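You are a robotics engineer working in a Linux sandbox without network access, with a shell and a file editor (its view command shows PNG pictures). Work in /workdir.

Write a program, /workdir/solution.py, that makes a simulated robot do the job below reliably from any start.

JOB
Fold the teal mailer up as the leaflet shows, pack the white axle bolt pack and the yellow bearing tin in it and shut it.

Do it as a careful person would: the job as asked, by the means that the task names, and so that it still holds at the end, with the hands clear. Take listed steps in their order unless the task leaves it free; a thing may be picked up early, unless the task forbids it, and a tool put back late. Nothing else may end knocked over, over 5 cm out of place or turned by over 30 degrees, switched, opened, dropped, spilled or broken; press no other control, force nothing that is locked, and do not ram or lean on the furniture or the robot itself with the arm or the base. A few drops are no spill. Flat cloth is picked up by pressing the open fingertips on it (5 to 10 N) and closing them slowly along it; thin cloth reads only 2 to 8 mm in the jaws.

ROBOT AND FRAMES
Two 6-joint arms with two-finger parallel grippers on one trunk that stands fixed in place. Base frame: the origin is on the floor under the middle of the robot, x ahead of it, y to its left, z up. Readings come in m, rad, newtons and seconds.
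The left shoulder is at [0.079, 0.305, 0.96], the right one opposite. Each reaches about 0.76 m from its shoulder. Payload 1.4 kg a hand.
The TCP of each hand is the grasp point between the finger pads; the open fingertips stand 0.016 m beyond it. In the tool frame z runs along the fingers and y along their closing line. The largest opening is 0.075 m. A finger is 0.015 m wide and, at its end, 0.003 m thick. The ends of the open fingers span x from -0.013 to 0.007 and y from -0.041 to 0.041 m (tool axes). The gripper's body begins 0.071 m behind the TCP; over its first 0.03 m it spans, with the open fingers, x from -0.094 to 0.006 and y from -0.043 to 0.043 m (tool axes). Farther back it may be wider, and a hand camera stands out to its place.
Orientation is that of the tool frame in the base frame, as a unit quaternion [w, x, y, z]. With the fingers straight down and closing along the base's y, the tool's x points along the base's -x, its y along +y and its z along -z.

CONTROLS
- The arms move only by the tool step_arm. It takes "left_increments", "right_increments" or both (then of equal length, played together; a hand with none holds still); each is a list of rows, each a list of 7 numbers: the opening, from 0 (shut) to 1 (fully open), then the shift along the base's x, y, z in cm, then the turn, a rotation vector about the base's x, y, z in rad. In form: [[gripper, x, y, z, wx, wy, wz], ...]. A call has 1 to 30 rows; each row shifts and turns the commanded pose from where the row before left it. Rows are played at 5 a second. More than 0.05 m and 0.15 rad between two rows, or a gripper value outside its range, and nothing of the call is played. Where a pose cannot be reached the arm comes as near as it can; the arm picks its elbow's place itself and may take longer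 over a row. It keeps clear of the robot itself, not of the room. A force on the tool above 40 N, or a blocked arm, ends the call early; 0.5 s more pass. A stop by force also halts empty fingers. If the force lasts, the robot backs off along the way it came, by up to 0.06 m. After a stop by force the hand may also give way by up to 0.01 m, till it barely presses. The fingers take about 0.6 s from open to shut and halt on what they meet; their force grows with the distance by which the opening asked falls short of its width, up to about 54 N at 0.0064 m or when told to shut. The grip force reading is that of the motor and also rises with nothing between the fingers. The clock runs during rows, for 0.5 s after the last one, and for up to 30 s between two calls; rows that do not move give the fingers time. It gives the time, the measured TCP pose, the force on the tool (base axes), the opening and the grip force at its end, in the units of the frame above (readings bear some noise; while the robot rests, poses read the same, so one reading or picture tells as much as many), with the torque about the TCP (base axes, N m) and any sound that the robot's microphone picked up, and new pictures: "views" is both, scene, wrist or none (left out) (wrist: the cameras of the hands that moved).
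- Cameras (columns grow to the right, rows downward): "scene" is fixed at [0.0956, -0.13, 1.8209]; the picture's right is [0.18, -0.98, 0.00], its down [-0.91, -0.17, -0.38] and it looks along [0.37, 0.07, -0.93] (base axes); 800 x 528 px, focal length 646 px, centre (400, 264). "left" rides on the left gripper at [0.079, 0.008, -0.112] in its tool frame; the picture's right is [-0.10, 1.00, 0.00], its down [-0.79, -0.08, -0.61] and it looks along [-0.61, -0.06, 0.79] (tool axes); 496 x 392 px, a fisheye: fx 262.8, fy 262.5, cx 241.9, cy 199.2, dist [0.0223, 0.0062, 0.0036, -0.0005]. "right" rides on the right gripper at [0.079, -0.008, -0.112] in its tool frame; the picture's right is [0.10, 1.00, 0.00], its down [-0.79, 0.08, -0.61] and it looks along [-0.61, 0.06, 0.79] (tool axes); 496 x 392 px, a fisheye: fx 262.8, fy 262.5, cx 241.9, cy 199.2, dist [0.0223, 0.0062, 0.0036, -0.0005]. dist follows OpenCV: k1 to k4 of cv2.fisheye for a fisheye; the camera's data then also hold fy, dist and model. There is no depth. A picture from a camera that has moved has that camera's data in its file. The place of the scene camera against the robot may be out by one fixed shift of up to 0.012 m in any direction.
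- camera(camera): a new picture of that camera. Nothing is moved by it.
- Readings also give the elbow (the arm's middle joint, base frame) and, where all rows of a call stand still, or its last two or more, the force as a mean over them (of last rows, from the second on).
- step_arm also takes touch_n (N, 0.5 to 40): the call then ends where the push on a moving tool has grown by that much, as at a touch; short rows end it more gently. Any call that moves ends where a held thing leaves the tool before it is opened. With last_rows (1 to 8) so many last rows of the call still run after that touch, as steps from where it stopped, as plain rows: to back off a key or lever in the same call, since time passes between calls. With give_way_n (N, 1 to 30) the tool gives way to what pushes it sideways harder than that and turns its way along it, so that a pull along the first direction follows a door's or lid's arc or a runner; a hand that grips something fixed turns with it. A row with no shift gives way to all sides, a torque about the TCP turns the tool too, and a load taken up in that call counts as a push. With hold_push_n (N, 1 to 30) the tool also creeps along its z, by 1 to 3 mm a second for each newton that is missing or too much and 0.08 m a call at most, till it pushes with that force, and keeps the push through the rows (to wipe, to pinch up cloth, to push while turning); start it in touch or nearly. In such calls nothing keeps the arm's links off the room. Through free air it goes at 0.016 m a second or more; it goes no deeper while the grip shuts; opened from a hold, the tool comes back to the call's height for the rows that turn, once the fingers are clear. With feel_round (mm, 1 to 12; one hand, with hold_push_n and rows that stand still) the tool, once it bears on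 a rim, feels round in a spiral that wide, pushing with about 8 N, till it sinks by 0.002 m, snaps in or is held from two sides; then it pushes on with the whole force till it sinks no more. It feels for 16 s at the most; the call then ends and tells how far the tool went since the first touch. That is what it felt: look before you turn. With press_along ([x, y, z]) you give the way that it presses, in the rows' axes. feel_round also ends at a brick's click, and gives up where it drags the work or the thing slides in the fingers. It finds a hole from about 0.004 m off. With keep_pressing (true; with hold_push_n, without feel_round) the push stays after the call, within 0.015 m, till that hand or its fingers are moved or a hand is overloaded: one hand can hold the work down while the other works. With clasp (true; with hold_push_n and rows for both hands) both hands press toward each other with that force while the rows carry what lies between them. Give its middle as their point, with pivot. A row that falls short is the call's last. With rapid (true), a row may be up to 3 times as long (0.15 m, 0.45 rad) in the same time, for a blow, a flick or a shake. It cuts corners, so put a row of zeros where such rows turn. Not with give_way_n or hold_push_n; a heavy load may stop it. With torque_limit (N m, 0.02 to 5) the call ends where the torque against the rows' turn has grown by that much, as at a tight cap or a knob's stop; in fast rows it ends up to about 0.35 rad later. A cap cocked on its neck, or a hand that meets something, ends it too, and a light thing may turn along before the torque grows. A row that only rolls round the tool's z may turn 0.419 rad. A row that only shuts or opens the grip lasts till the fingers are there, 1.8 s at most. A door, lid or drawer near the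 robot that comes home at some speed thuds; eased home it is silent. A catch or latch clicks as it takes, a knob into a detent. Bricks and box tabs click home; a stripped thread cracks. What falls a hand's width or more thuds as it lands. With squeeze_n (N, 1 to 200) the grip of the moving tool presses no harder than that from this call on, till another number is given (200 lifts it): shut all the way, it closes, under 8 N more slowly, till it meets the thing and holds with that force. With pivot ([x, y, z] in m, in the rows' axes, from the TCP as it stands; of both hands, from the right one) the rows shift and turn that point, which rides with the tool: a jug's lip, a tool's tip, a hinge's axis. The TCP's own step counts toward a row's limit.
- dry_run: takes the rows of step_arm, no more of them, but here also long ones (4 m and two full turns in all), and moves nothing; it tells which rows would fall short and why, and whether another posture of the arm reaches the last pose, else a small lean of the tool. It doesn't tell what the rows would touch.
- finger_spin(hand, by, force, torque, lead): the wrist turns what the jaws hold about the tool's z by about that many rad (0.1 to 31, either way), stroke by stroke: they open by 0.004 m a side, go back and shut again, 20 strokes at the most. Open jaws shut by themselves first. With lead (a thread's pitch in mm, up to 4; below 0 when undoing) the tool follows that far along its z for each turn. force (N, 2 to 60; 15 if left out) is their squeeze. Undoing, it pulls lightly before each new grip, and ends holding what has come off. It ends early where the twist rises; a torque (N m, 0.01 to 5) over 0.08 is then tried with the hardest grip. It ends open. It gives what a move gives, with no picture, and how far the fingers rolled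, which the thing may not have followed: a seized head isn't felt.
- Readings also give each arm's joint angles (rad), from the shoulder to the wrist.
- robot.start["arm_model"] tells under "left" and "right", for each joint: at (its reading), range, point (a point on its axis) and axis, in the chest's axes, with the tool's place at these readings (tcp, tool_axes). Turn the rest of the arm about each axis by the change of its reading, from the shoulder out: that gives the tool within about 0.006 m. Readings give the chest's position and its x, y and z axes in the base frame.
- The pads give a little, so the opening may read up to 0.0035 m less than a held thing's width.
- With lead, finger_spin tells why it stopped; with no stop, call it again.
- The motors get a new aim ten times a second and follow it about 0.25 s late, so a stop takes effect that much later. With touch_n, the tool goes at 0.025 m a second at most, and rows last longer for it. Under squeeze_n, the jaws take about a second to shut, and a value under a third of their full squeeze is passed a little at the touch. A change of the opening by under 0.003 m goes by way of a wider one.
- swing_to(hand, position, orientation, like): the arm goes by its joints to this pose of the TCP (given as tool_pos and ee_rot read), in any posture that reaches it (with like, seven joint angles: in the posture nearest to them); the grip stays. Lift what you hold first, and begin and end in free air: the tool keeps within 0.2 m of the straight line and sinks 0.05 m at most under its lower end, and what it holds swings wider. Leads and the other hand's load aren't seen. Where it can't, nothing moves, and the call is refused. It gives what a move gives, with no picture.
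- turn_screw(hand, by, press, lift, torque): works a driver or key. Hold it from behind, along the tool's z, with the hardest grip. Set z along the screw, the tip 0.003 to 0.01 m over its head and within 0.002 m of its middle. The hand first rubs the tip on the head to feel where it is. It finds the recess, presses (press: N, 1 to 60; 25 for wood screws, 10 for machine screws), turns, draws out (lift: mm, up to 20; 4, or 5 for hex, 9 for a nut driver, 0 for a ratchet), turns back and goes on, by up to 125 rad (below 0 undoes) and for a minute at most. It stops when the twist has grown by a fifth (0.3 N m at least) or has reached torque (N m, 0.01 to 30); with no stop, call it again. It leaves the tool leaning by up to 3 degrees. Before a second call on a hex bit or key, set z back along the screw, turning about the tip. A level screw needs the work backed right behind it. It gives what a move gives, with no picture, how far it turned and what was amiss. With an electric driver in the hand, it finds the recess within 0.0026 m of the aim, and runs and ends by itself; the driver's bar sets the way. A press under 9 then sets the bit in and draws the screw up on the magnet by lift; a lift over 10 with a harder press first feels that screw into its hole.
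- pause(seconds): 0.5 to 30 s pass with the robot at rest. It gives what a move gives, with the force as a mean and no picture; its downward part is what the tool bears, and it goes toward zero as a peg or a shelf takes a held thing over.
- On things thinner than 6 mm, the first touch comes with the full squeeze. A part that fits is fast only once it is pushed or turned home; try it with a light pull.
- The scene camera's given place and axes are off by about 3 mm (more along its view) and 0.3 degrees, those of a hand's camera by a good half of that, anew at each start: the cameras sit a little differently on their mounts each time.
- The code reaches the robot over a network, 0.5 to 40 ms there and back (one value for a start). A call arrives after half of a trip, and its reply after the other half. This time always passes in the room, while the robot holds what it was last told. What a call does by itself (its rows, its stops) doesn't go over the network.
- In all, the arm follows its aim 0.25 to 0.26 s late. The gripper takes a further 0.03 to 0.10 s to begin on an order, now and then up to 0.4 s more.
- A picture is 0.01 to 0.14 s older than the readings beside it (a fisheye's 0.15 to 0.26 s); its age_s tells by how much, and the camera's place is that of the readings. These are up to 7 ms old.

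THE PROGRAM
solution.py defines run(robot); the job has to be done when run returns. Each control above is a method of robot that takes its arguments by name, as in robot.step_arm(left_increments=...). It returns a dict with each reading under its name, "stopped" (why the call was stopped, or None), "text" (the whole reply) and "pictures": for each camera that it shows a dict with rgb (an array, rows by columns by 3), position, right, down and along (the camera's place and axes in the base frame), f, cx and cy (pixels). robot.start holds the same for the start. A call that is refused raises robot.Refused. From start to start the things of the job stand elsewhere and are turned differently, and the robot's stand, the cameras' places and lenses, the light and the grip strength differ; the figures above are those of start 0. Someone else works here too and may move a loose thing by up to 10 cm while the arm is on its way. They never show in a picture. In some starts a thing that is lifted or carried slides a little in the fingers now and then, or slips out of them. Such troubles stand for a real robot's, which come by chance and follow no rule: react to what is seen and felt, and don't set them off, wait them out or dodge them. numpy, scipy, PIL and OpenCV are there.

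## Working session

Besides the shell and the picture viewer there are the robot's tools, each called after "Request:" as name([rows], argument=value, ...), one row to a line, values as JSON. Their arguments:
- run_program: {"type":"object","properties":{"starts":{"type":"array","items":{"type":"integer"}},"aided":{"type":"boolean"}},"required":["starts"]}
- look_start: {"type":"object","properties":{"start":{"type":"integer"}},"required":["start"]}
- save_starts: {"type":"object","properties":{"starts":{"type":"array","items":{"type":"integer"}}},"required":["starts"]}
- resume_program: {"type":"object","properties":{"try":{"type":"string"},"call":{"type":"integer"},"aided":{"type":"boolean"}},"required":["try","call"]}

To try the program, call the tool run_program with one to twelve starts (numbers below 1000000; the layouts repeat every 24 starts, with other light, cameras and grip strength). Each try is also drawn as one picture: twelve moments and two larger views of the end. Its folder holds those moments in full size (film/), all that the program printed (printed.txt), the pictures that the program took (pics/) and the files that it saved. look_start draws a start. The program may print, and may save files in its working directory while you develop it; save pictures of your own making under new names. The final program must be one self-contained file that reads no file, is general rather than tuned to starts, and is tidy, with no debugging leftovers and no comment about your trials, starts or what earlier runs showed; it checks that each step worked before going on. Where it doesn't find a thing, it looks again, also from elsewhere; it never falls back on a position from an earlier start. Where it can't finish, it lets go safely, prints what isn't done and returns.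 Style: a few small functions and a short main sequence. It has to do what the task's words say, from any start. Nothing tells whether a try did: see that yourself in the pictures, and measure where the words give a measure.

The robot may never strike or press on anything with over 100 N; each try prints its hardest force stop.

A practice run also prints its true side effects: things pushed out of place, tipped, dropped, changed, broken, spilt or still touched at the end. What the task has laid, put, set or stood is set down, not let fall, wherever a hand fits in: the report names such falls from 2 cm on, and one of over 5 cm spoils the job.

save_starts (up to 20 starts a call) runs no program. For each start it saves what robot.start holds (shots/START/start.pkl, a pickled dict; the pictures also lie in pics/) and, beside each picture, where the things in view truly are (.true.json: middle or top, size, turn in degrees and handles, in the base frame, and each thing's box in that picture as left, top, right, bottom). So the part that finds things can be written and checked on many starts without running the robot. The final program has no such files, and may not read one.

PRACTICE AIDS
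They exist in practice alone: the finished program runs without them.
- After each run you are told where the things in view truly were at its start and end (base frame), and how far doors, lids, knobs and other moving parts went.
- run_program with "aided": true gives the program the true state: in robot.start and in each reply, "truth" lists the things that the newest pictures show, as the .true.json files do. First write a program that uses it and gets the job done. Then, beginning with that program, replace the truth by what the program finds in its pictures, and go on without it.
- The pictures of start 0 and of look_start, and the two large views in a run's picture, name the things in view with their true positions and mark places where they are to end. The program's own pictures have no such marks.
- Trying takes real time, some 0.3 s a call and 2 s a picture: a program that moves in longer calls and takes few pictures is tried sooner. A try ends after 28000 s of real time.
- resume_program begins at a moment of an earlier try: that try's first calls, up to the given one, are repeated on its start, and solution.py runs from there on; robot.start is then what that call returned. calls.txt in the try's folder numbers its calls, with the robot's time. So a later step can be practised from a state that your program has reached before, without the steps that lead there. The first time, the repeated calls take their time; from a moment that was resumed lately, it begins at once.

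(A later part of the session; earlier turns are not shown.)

View /workdir/pics/z0.png

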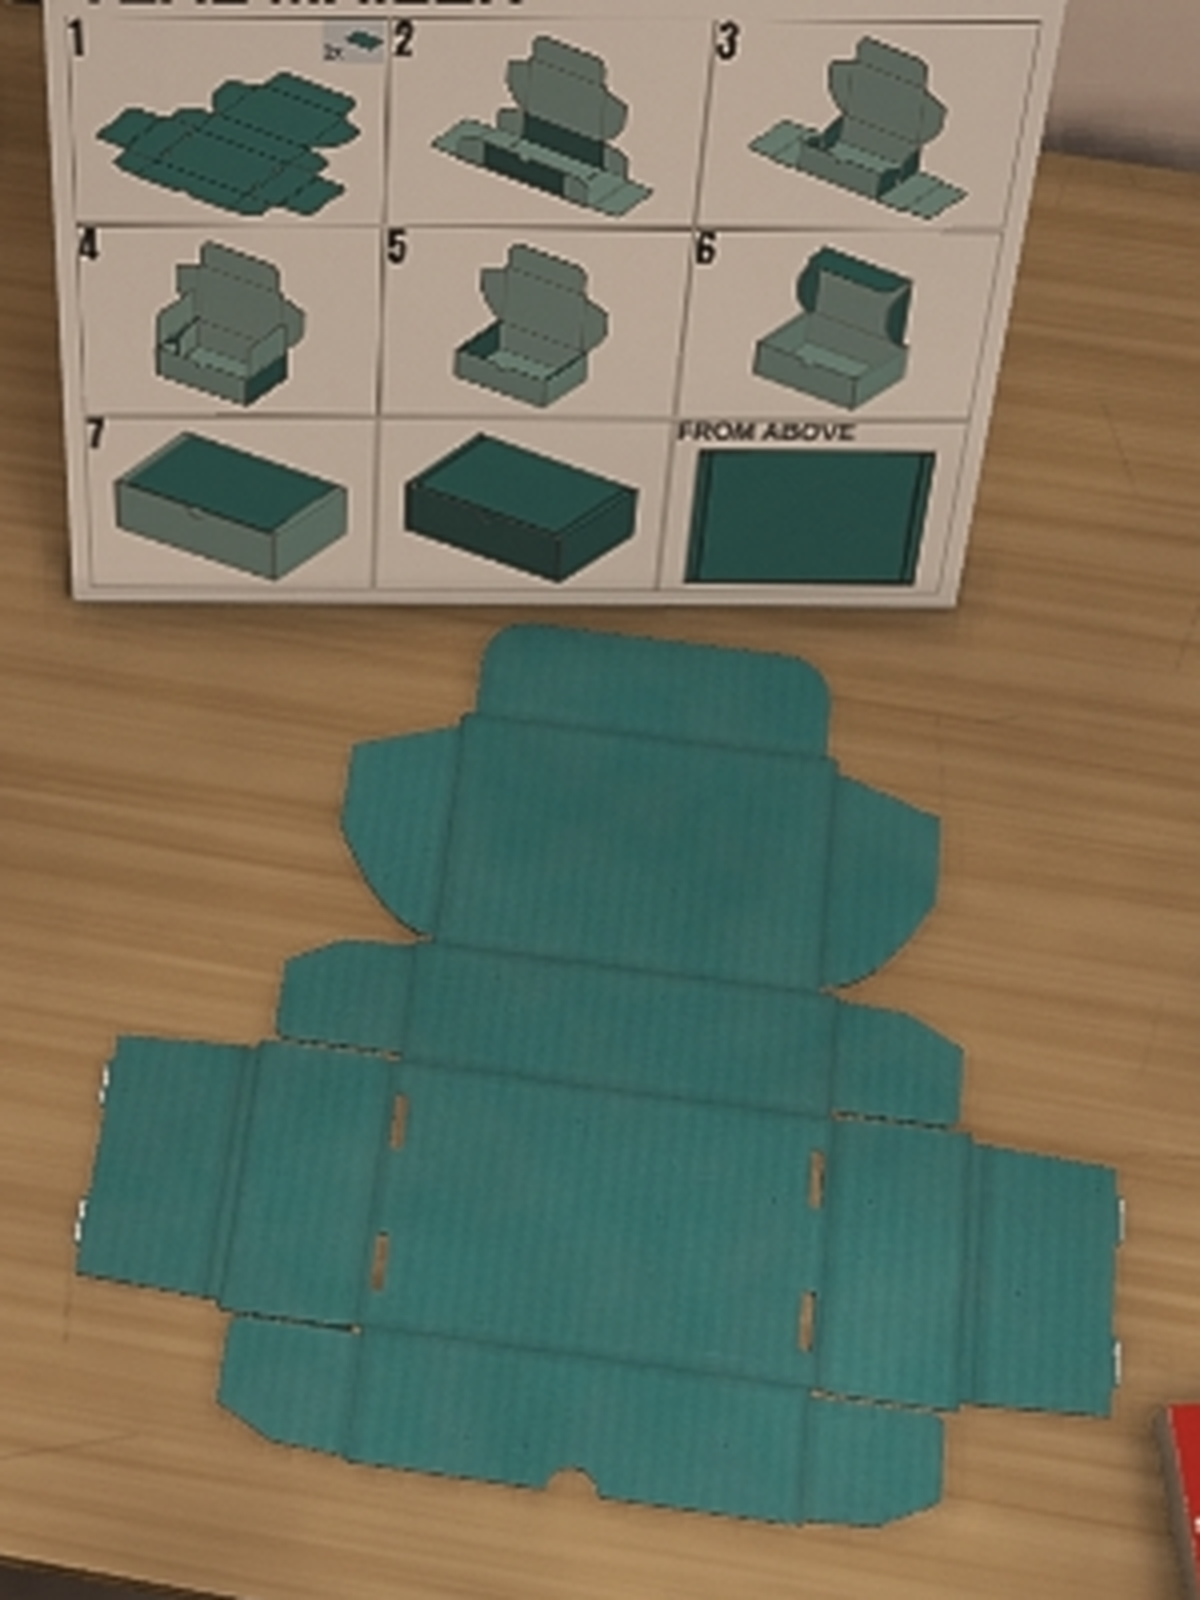

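View /workdir/pics/m0.png

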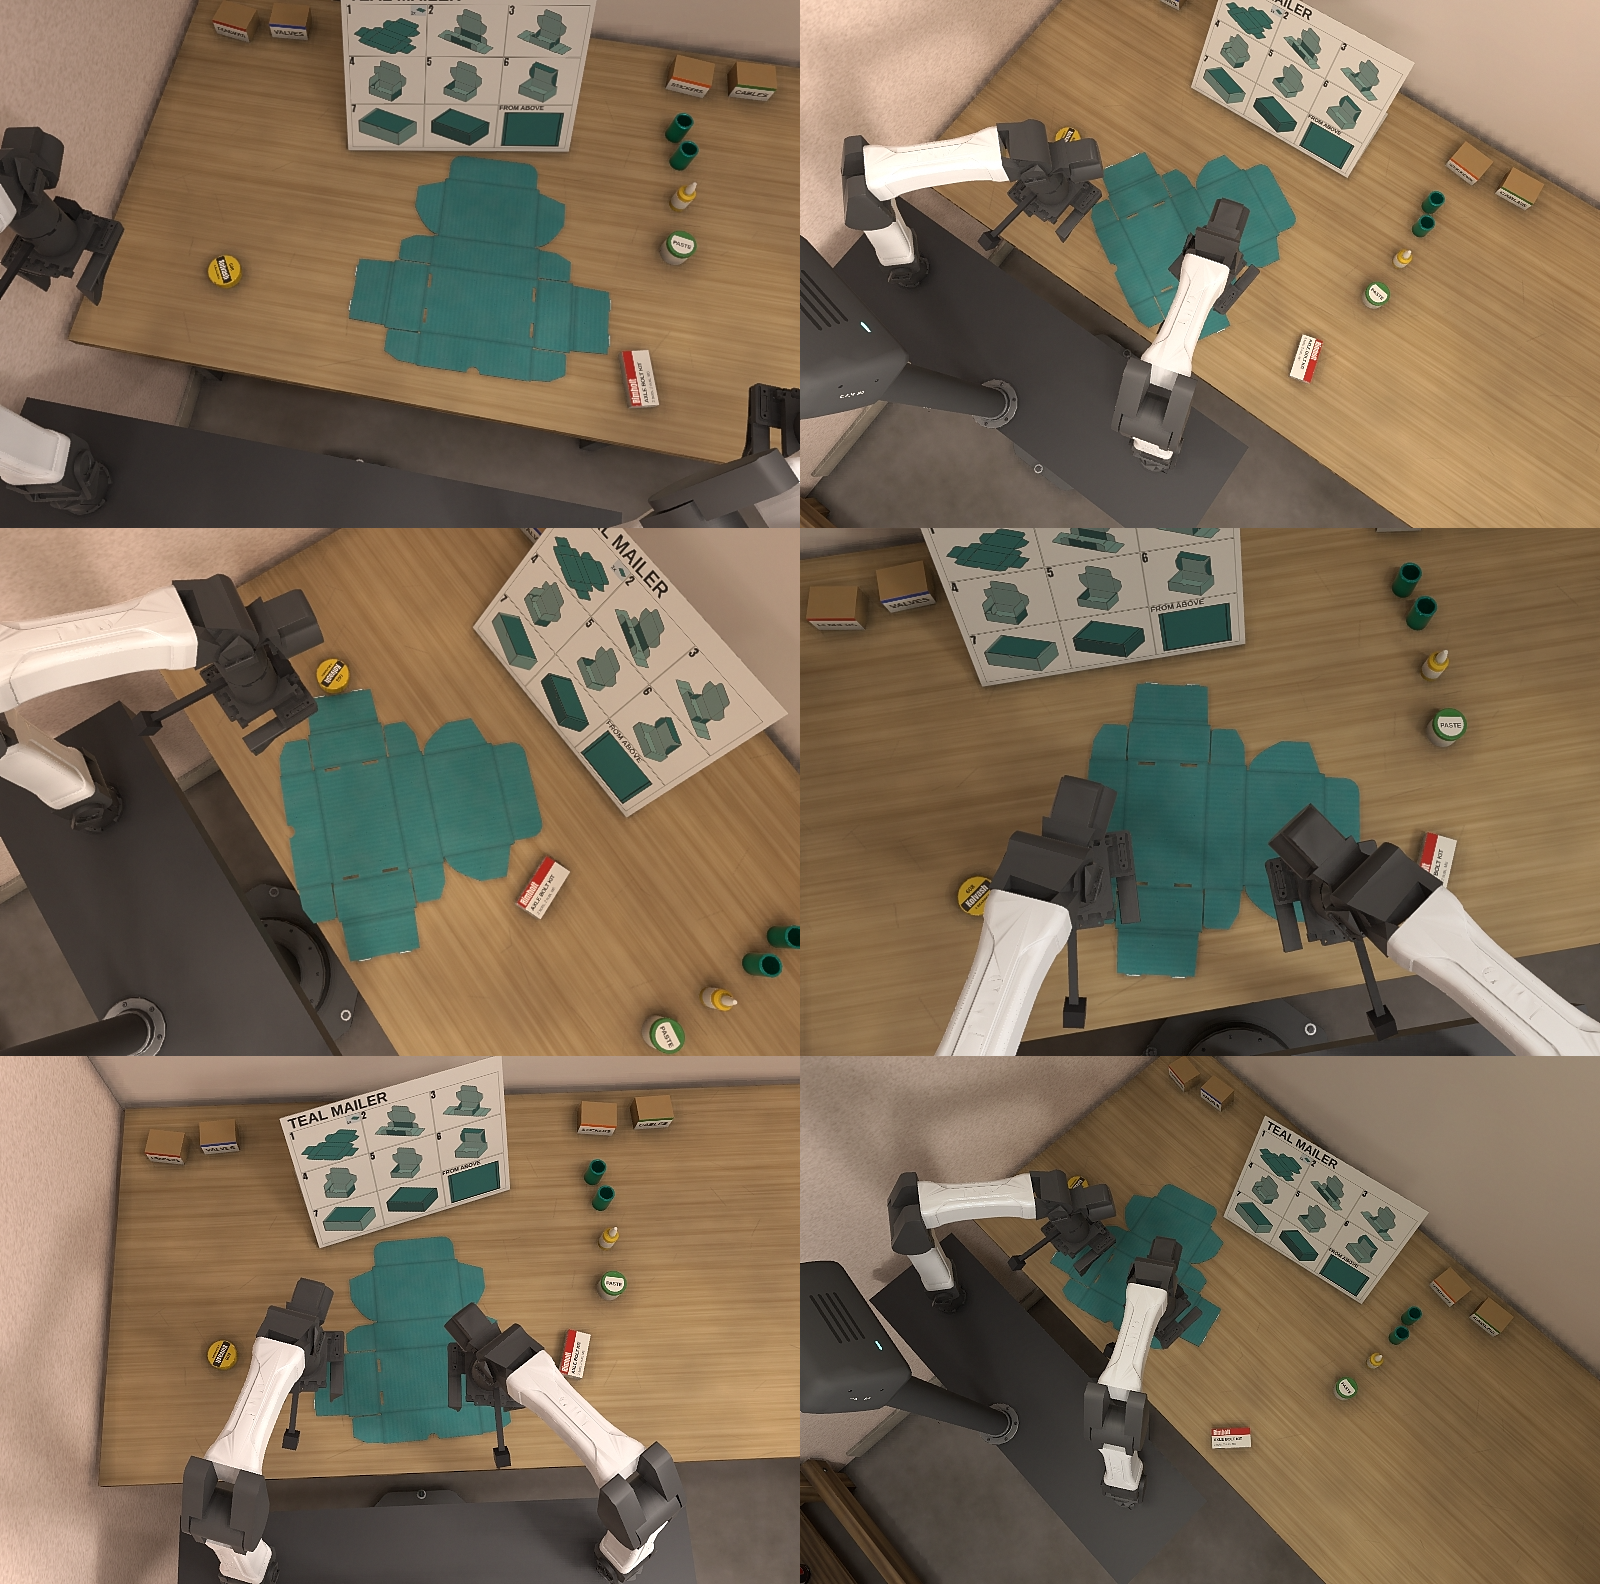

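View /workdir/pics/m1.png

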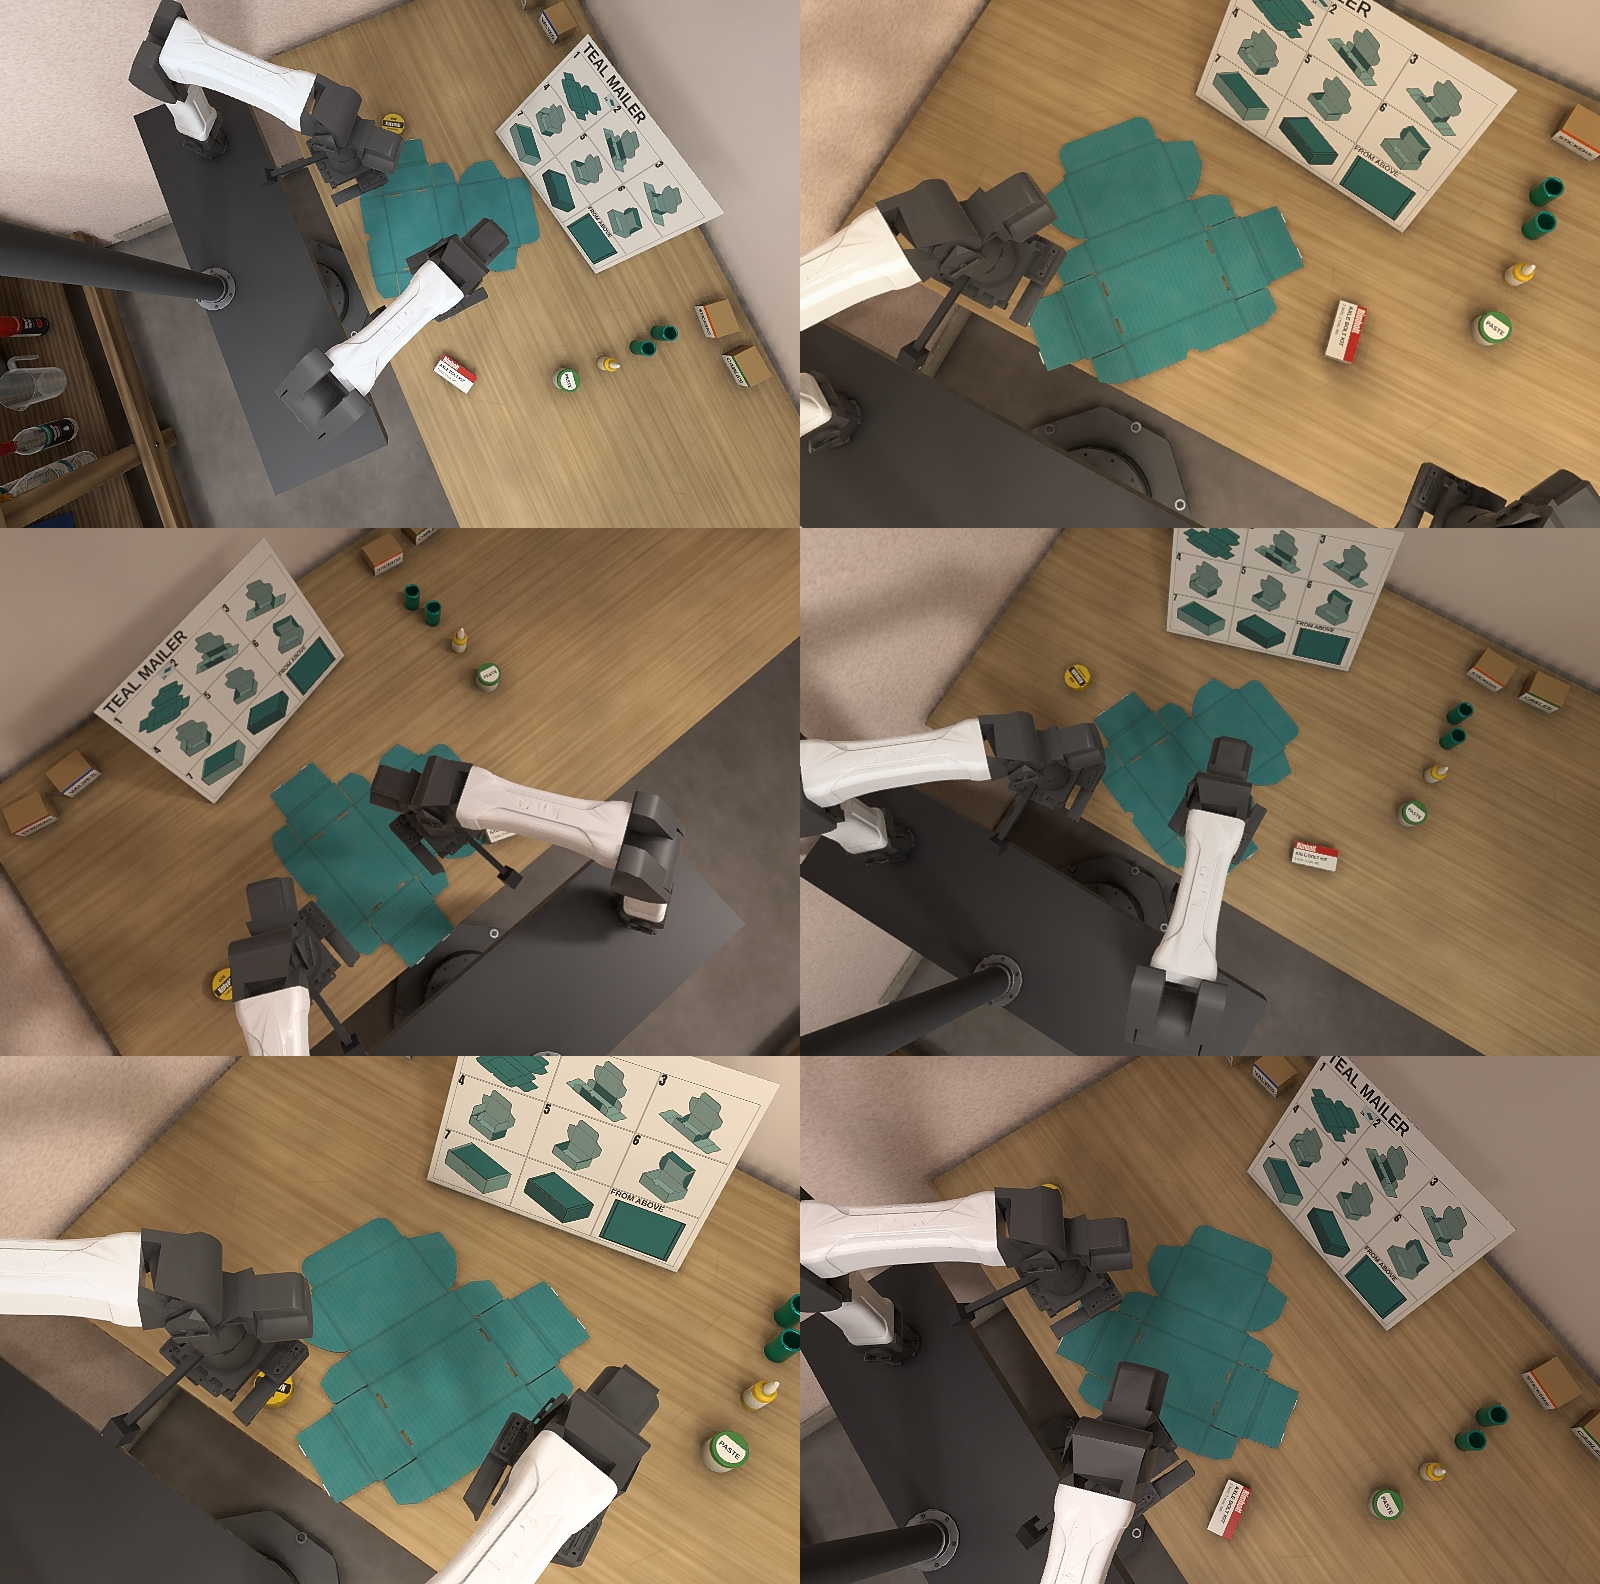

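View /workdir/pics/m2.png

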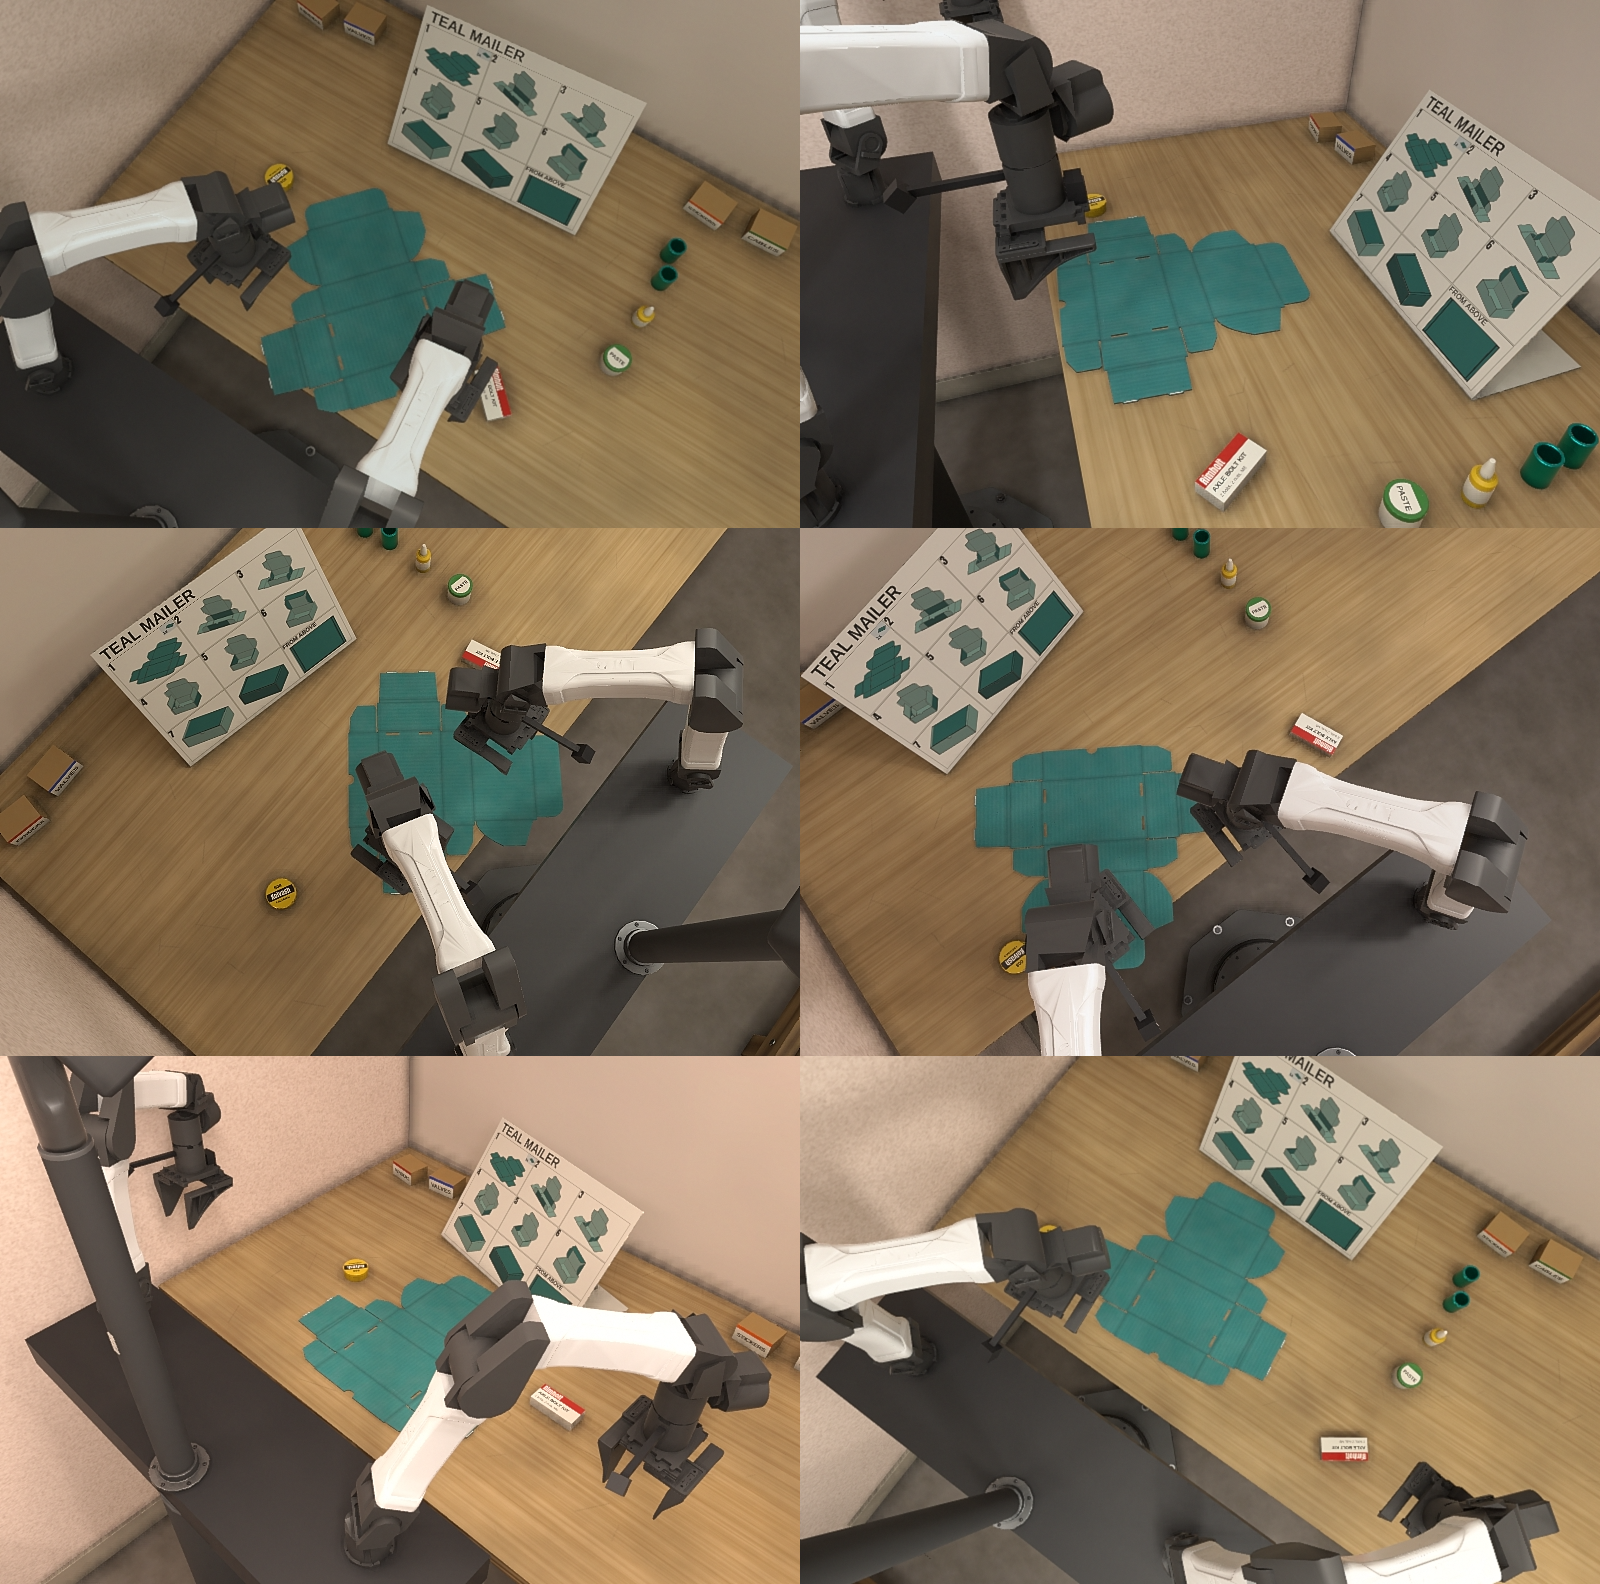

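View /workdir/pics/m3.png

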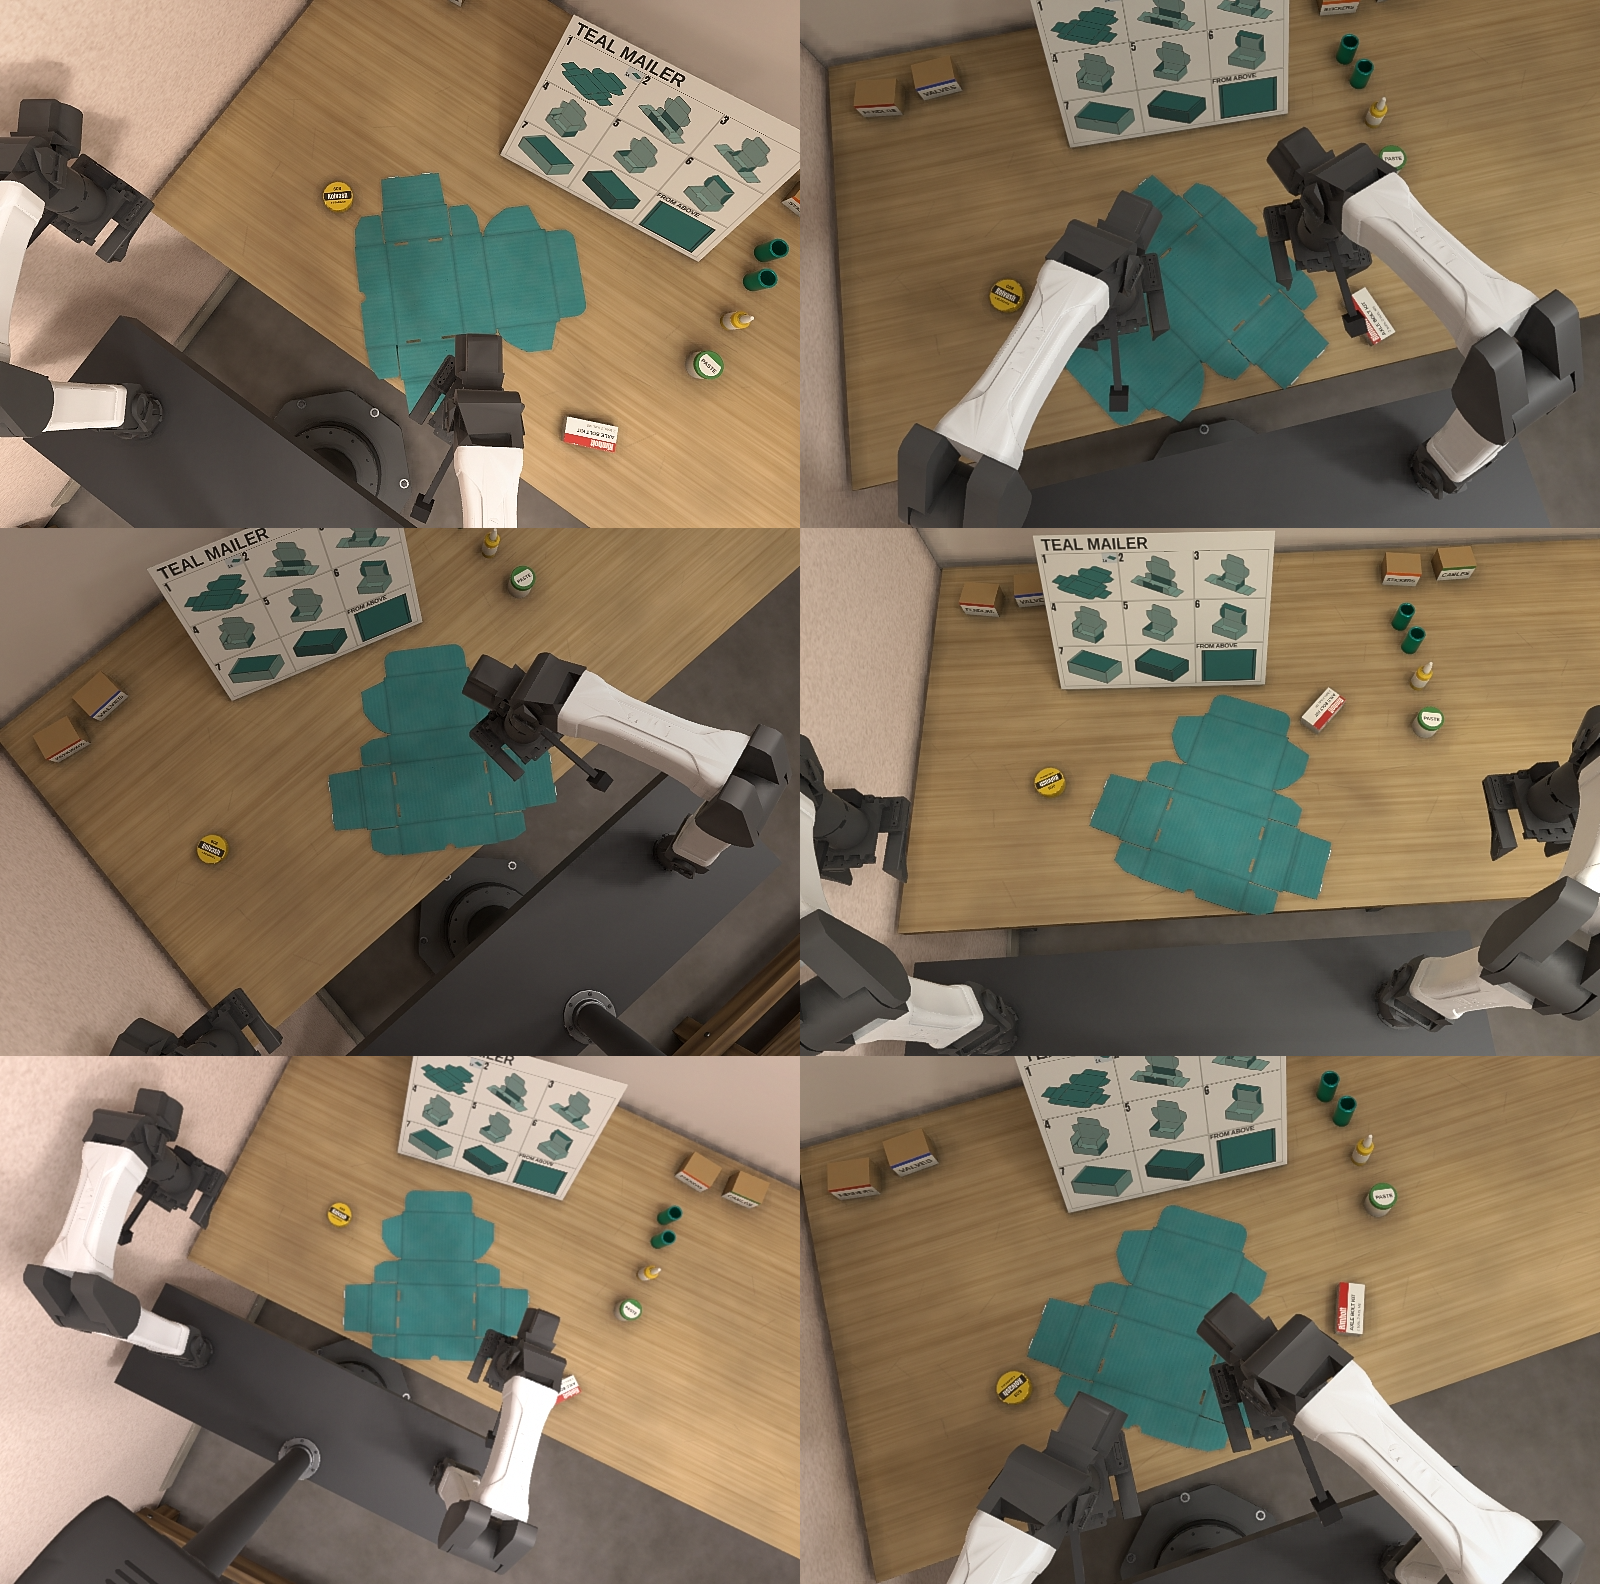

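```bash
cd /workdir; python3 -c "
import json,pickle
import numpy as np
seen={}
for s in range(24):
    d=pickle.load(open(f'shots/{s}/start.pkl','rb'))
    c=d['pictures']['scene']
    print(s,c['position'],c['along'],c['f'],c['rgb'].shape,d['left_tool_pos'],d['right_tool_pos'],d['chest position'])
    for cam in ['scene','left','right']:
      for t in json.load(open(f'shots/{s}/pics/000_{cam}.true.json'))['things']:
        seen.setdefault(t['name'],(s,t))
for k,v in seen.items(): print(v)
"; python3 -c "import mujoco"; which gcc g++ cc; python3 -c "import cv2,scipy,numpy;print(cv2.__version__,scipy.__version__,numpy.__version__)"; python3 -c "import matplotlib"
```

```text
0 [ 0.0956 -0.13    1.8209] [ 0.3701  0.0682 -0.9265] 645.9 (528, 800, 3) [0.3075, 0.3795, 0.9501] [0.2279, -0.6068, 0.9526] [0.0, -0.0001, 0.9601]
1 [ 0.1055 -0.3597  2.1182] [ 0.2277  0.159  -0.9606] 659.1 (528, 800, 3) [0.2629, 0.0786, 1.0164] [0.331, -0.2131, 0.9542] [0.0002, 0.0002, 0.96]
2 [ 0.3228 -0.0837  1.7683] [ 0.1236  0.1845 -0.975 ] 632.4 (528, 800, 3) [0.2996, 0.255, 0.9521] [0.2924, -0.416, 0.9523] [0.0002, -0.0001, 0.9601]
3 [0.291  0.034  1.8135] [ 0.2253 -0.0389 -0.9735] 725.3 (528, 800, 3) [0.3582, 0.1658, 0.9521] [0.3066, -0.1243, 0.9538] [-0.0001, 0.0001, 0.96]
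4 [0.1278 0.0623 2.1491] [ 0.272  -0.0122 -0.9622] 725.3 (528, 800, 3) [0.3408, 0.1992, 0.9526] [0.3164, -0.097, 0.9522] [0.0001, -0.0002, 0.9599]
5 [ 0.1627 -0.4188  2.1636] [ 0.1958  0.1958 -0.9609] 592.1 (528, 800, 3) [0.3054, 0.1335, 0.9763] [0.3131, -0.114, 0.9842] [0.0, -0.0001, 0.9598]
6 [ 0.2742 -0.2215  1.8018] [ 0.052   0.1198 -0.9914] 447.0 (528, 800, 3) [0.2636, 0.0673, 0.9863] [0.3482, -0.1842, 0.9513] [0.0, -0.0001, 0.9601]
7 [ 0.2807 -0.155   1.868 ] [ 0.2039  0.1064 -0.9732] 710.4 (528, 800, 3) [0.2994, 0.1469, 0.9937] [0.265, -0.4596, 0.9815] [-0.0001, 0.0, 0.96]
8 [0.2746 0.0474 1.8531] [ 0.1951 -0.1578 -0.968 ] 558.3 (528, 800, 3) [0.2933, 0.1591, 1.0019] [0.3186, -0.1013, 0.9527] [-0.0003, -0.0001, 0.9601]
9 [ 0.2621 -0.2334  1.7998] [ 0.1671  0.0976 -0.9811] 500.7 (528, 800, 3) [0.2679, 0.0519, 0.9522] [0.3391, -0.2012, 0.9512] [-0.0001, 0.0, 0.9599]
10 [ 0.1961 -0.2925  1.7205] [ 0.3284  0.2261 -0.9171] 707.5 (528, 800, 3) [0.273, 0.0056, 0.9535] [0.3352, -0.3436, 0.9523] [0.0001, 0.0001, 0.9599]
11 [ 0.3447 -0.153   1.8056] [ 0.1477  0.2072 -0.9671] 578.6 (528, 800, 3) [0.3005, 0.1458, 1.0033] [0.254, -0.0967, 1.0179] [0.0001, 0.0001, 0.96]
12 [ 0.1583 -0.3221  2.053 ] [ 0.2989  0.194  -0.9344] 725.3 (528, 800, 3) [0.3178, 0.1013, 0.9528] [0.3431, -0.253, 0.9528] [0.0, 0.0001, 0.9601]
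13 [ 0.3443 -0.7273  1.4315] [ 0.232   0.7372 -0.6346] 609.2 (528, 800, 3) [0.253, 0.474, 1.0204] [0.3022, -0.1404, 0.9833] [-0.0, 0.0001, 0.9602]
14 [0.2415 0.2853 2.0692] [ 0.1556 -0.1898 -0.9694] 703.2 (528, 800, 3) [0.3082, 0.1278, 0.9784] [0.3133, -0.1125, 0.9527] [-0.0, 0.0002, 0.9601]
15 [0.2698 0.0226 1.8553] [ 0.1693 -0.1311 -0.9768] 594.2 (528, 800, 3) [0.303, 0.14, 1.0028] [0.3099, -0.1223, 0.9525] [0.0001, 0.0001, 0.96]
16 [-0.2849 -0.6913  1.7823] [ 0.5296  0.4966 -0.6877] 725.3 (528, 800, 3) [0.2657, 0.4542, 0.9465] [0.319, -0.5371, 0.9521] [-0.0001, -0.0001, 0.9598]
17 [ 0.2428 -0.2089  1.8526] [ 0.1733  0.1206 -0.9775] 539.0 (528, 800, 3) [0.2592, 0.0891, 1.0083] [0.3005, -0.5547, 0.9525] [-0.0001, 0.0, 0.9599]
18 [ 0.3549 -0.0053  1.853 ] [ 0.1443  0.1017 -0.9843] 600.8 (528, 800, 3) [0.254, 0.4681, 0.9982] [0.3189, -0.1007, 0.9524] [-0.0002, 0.0, 0.96]
19 [0.1528 0.0144 1.7748] [ 0.2947 -0.0675 -0.9532] 605.7 (528, 800, 3) [0.3221, 0.087, 0.9529] [0.3456, -0.1901, 0.9523] [-0.0001, -0.0, 0.96]
20 [0.3676 0.0643 1.8125] [ 0.0844 -0.0736 -0.9937] 542.2 (528, 800, 3) [0.2797, 0.4332, 0.9503] [0.3437, -0.195, 0.9509] [-0.0002, -0.0001, 0.9601]
21 [ 0.0794 -0.0024  1.7871] [ 0.3476 -0.0196 -0.9374] 575.7 (528, 800, 3) [0.2723, 0.4506, 0.9768] [0.253, -0.4763, 0.9896] [-0.0001, 0.0002, 0.96]
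22 [ 0.249  -0.0935  1.9023] [ 0.0598  0.0289 -0.9978] 479.7 (528, 800, 3) [0.3042, 0.3898, 1.0021] [0.2705, -0.2888, 0.9509] [0.0001, 0.0001, 0.9601]
23 [ 0.29   -0.0714  1.7375] [ 0.2312 -0.0778 -0.9698] 578.0 (528, 800, 3) [0.2635, 0.0695, 0.9763] [0.2864, -0.1712, 1.008] [-0.0003, -0.0, 0.9601]
(0, {'name': 'teal mailer', 'centre': [0.464, -0.208, 0.741], 'size': [0.196, 0.123, 0.003], 'yaw': -88.0, 'tilt': 0, 'foot_top_z': [0.74, 0.743], 'box': [419, 265, 539, 348]})
(0, {'name': 'white axle bolt pack', 'centre': [0.382, -0.481, 0.751], 'size': [0.09, 0.044, 0.022], 'yaw': 13.0, 'tilt': 0, 'foot_top_z': [0.74, 0.762], 'box': [618, 350, 659, 408]})
(0, {'name': 'teal mailer inside', 'top': [0.468, -0.208, 0.743], 'size': [0.152, 0.096], 'yaw': -88.0})
(0, {'name': 'yellow bearing tin', 'centre': [0.441, 0.241, 0.75], 'size': [0.055, 0.055, 0.021], 'yaw': -148.0, 'tilt': 0, 'foot_top_z': [0.74, 0.761], 'box': [208, 255, 242, 288]})
(0, {'name': 'teal mailer right front ear', 'centre': [0.38, -0.334, 0.741], 'handles': [[0.384, -0.356, 0.741]], 'moves': 'turns', 'axis': [-1.0, -0.04, 0.0], 'pivot': [0.377, -0.306, 0.741], 'now': -0.0, 'shut_open': [90.0, 0.0], 'box': [530, 349, 566, 382]})
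(0, {'name': 'teal mailer right inner wall', 'centre': [0.472, -0.401, 0.741], 'handles': [[0.473, -0.422, 0.741]], 'moves': 'turns', 'axis': [-1.0, -0.04, 0.0], 'pivot': [0.471, -0.372, 0.741], 'now': 0.0, 'shut_open': [90.0, 0.0], 'box': [574, 286, 611, 354]})
(0, {'name': 'teal mailer right wall top', 'centre': [0.471, -0.369, 0.741], 'moves': 'turns', 'axis': [-1.0, -0.04, 0.0], 'pivot': [0.471, -0.365, 0.741], 'now': 0.0, 'shut_open': [90.0, 0.0], 'box': [570, 286, 576, 351]})
(0, {'name': 'teal mailer right outer wall', 'centre': [0.47, -0.336, 0.741], 'moves': 'turns', 'axis': [-1.0, -0.04, 0.0], 'pivot': [0.468, -0.306, 0.741], 'now': 0.0, 'shut_open': [90.0, 0.0], 'box': [534, 279, 573, 353]})
(0, {'name': 'paste pot', 'centre': [0.626, -0.535, 0.761], 'size': [0.049, 0.049, 0.042], 'yaw': -100.0, 'tilt': 0, 'foot_top_z': [0.74, 0.782], 'box': [659, 231, 697, 265]})
(1, {'name': 'teal mailer right back ear', 'centre': [0.43, -0.2, 0.741], 'handles': [[0.415, -0.217, 0.741]], 'moves': 'turns', 'axis': [-0.87, 0.49, 0.0], 'pivot': [0.445, -0.177, 0.741], 'now': 0.0, 'shut_open': [90.0, 0.0]})
(1, {'name': 'teal mailer right lid wing', 'centre': [0.516, -0.233, 0.741], 'handles': [[0.518, -0.258, 0.741]], 'moves': 'turns', 'axis': [-0.87, 0.49, 0.0], 'pivot': [0.525, -0.213, 0.741], 'now': 0.0, 'shut_open': [90.0, 0.0], 'box': [441, 236, 480, 268]})
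(1, {'name': 'teal mailer back wall', 'centre': [0.491, -0.094, 0.741], 'moves': 'turns', 'axis': [-0.49, -0.87, 0.0], 'pivot': [0.465, -0.079, 0.741], 'now': -0.0, 'shut_open': [90.0, 0.0], 'box': [370, 187, 410, 235]})
(1, {'name': 'teal mailer front wall', 'centre': [0.333, -0.004, 0.741], 'moves': 'turns', 'axis': [0.49, 0.87, 0.0], 'pivot': [0.358, -0.019, 0.741], 'now': 0.0, 'shut_open': [90.0, 0.0], 'box': [295, 220, 355, 308]})
(1, {'name': 'teal mailer left front ear', 'centre': [0.394, 0.102, 0.741], 'handles': [[0.409, 0.119, 0.741]], 'moves': 'turns', 'axis': [0.87, -0.49, 0.0], 'pivot': [0.379, 0.079, 0.741], 'now': -0.0, 'shut_open': [90.0, 0.0], 'box': [291, 199, 318, 230]})
(1, {'name': 'teal mailer lid', 'centre': [0.569, -0.138, 0.741], 'moves': 'turns', 'axis': [-0.49, -0.87, 0.0], 'pivot': [0.517, -0.109, 0.741], 'now': -0.0, 'shut_open': [90.0, 0.0], 'box': [396, 169, 479, 252]})
(1, {'name': 'teal mailer left outer wall', 'centre': [0.475, 0.062, 0.741], 'moves': 'turns', 'axis': [0.87, -0.49, 0.0], 'pivot': [0.46, 0.036, 0.741], 'now': 0.0, 'shut_open': [90.0, 0.0], 'box': [308, 174, 370, 219]})
(1, {'name': 'teal mailer left wall top', 'centre': [0.491, 0.091, 0.741], 'moves': 'turns', 'axis': [0.87, -0.49, 0.0], 'pivot': [0.49, 0.088, 0.741], 'now': 0.0, 'shut_open': [90.0, 0.0], 'box': [309, 172, 358, 195]})
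(2, {'name': 'teal mailer left inner wall', 'centre': [0.451, 0.276, 0.741], 'handles': [[0.459, 0.295, 0.741]], 'moves': 'turns', 'axis': [0.92, -0.39, 0.0], 'pivot': [0.44, 0.249, 0.741], 'now': 0.0, 'shut_open': [90.0, 0.0], 'box': [308, 161, 378, 203]})
(2, {'name': 'teal mailer left back ear', 'centre': [0.506, 0.175, 0.741], 'handles': [[0.511, 0.197, 0.741]], 'moves': 'turns', 'axis': [0.92, -0.39, 0.0], 'pivot': [0.498, 0.149, 0.741], 'now': 0.0, 'shut_open': [90.0, 0.0], 'box': [383, 193, 420, 229]})
(2, {'name': 'teal mailer left lid wing', 'centre': [0.586, 0.127, 0.741], 'handles': [[0.606, 0.141, 0.741]], 'moves': 'turns', 'axis': [0.92, -0.39, 0.0], 'pivot': [0.575, 0.108, 0.741], 'now': 0.0, 'shut_open': [90.0, 0.0], 'box': [424, 190, 488, 227]})
(3, {'name': 'teal mailer tuck flap', 'centre': [0.448, -0.2, 0.741], 'handles': [[0.444, -0.217, 0.741]], 'moves': 'turns', 'axis': [-0.98, 0.2, 0.0], 'pivot': [0.453, -0.174, 0.741], 'now': -0.0, 'shut_open': [90.0, 0.0], 'box': [524, 249, 560, 315]})
(16, {'name': 'lube dropper', 'centre': [0.676, -0.49, 0.779], 'size': [0.029, 0.029, 0.078], 'yaw': 90.0, 'tilt': 0, 'foot_top_z': [0.74, 0.818]})
4.12.0 1.16.1 2.3.5which: no gcc in (/usr/local/sbin:/usr/local/bin:/usr/sbin:/usr/bin:/sbin:/bin)
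which: no g++ in (/usr/local/sbin:/usr/local/bin:/usr/sbin:/usr/bin:/sbin:/bin)
which: no cc in (/usr/local/sbin:/usr/local/bin:/usr/sbin:/usr/bin:/sbin:/bin)
Traceback (most recent call last):
  File "<string>", line 1, in <module>
    import matplotlib
ModuleNotFoundError: No module named 'matplotlib'
```

```bash
mkdir -p /workdir/dev && cd /workdir && cat > dev/rect.py <<'E'
import json,pickle,numpy as np,cv2
def proj(c,P):
    d=P-np.array(c['position']);x=d@np.array(c['right']);y=d@np.array(c['down']);z=d@np.array(c['along'])
    return np.stack([c['cx']+c['f']*x/z,c['cy']+c['f']*y/z],-1)
s=0
d=pickle.load(open(f'shots/{s}/start.pkl','rb'));c=d['pictures']['scene']
t=json.load(open(f'shots/{s}/pics/000_scene.true.json'))['things'][0]
a=np.radians(t['yaw']);U=np.array([np.cos(a),np.sin(a),0]);V=np.array([-np.sin(a),np.cos(a),0])
k=3
uu,vv=np.meshgrid(np.arange(-240*k,240*k)/k/1000,np.arange(310*k,-140*k,-1)/k/1000)
P=np.array([*t['centre'][:2],.743])+uu[...,None]*U+vv[...,None]*V
m=proj(c,P).astype(np.float32)
im=cv2.remap(c['rgb'],m[...,0],m[...,1],cv2.INTER_CUBIC)
im=cv2.convertScaleAbs(im,alpha=1.5)
for u in range(-240,240,20):
    for v in range(-140,310,20):
        cv2.circle(im,((u+240)*k,(310-v)*k),1,(255,0,0),-1)
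    cv2.putText(im,str(u),((u+240)*k-10,12),0,.4,(0,0,0))
for v in range(-140,310,20): cv2.putText(im,str(v),(0,(310-v)*k+4),0,.4,(0,0,0))
cv2.imwrite('pics/r0.png',im[...,::-1])
# pivots in the blank's frame
acc={}
for s in range(24):
    for cam in ['scene','left','right']:
        T=json.load(open(f'shots/{s}/pics/000_{cam}.true.json'))['things']
        m=[t for t in T if t['name']=='teal mailer']
        if not m: continue
        t=m[0];a=np.radians(t['yaw']);R=np.array([[np.cos(a),np.sin(a),0],[-np.sin(a),np.cos(a),0],[0,0,1]])
        for q in T:
            if 'pivot' in q:
                acc.setdefault(q['name'],[]).append(np.r_[R@(np.array(q['pivot'])-t['centre']),R@(np.array(q['centre'])-t['centre'])]*1000)
for n,v in sorted(acc.items()): print(n,len(v),np.mean(v,0).round(1))
E
python3 dev/rect.py
```

```text
teal mailer back wall 63 [-0.1 61.5  0.  -0.1 91.1  0. ]
teal mailer front wall 60 [  0.2 -61.4   0.    0.1 -90.7   0. ]
teal mailer left back ear 45 [ -95.    91.7    0.  -122.2   89.6    0. ]
teal mailer left front ear 63 [ -94.7  -91.8    0.  -122.   -90.     0. ]
teal mailer left inner wall 51 [-163.9   -0.2    0.  -193.    -0.3    0. ]
teal mailer left lid wing 30 [ -86.8  178.7    0.  -108.5  181.8    0. ]
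teal mailer left outer wall 60 [ -98.2   -0.2    0.  -127.8   -0.2    0. ]
teal mailer left wall top 51 [-157.3   -0.2    0.  -160.8   -0.2    0. ]
teal mailer lid 36 [-1.000e-01  1.205e+02  0.000e+00 -3.000e-01  1.804e+02  0.000e+00]
teal mailer right back ear 48 [ 94.8  91.9   0.  122.1  89.9   0. ]
teal mailer right front ear 60 [ 95.1 -91.4   0.  122.5 -89.3   0. ]
teal mailer right inner wall 54 [164.1   0.5   0.  193.2   0.4   0. ]
teal mailer right lid wing 39 [ 86.9 178.8   0.  108.6 181.9   0. ]
teal mailer right outer wall 63 [ 98.4   0.3   0.  128.1   0.4   0. ]
teal mailer right wall top 57 [157.3   0.3   0.  161.    0.4   0. ]
teal mailer tuck flap 24 [2.000e-01 2.399e+02 0.000e+00 1.000e-01 2.662e+02 0.000e+00]
```

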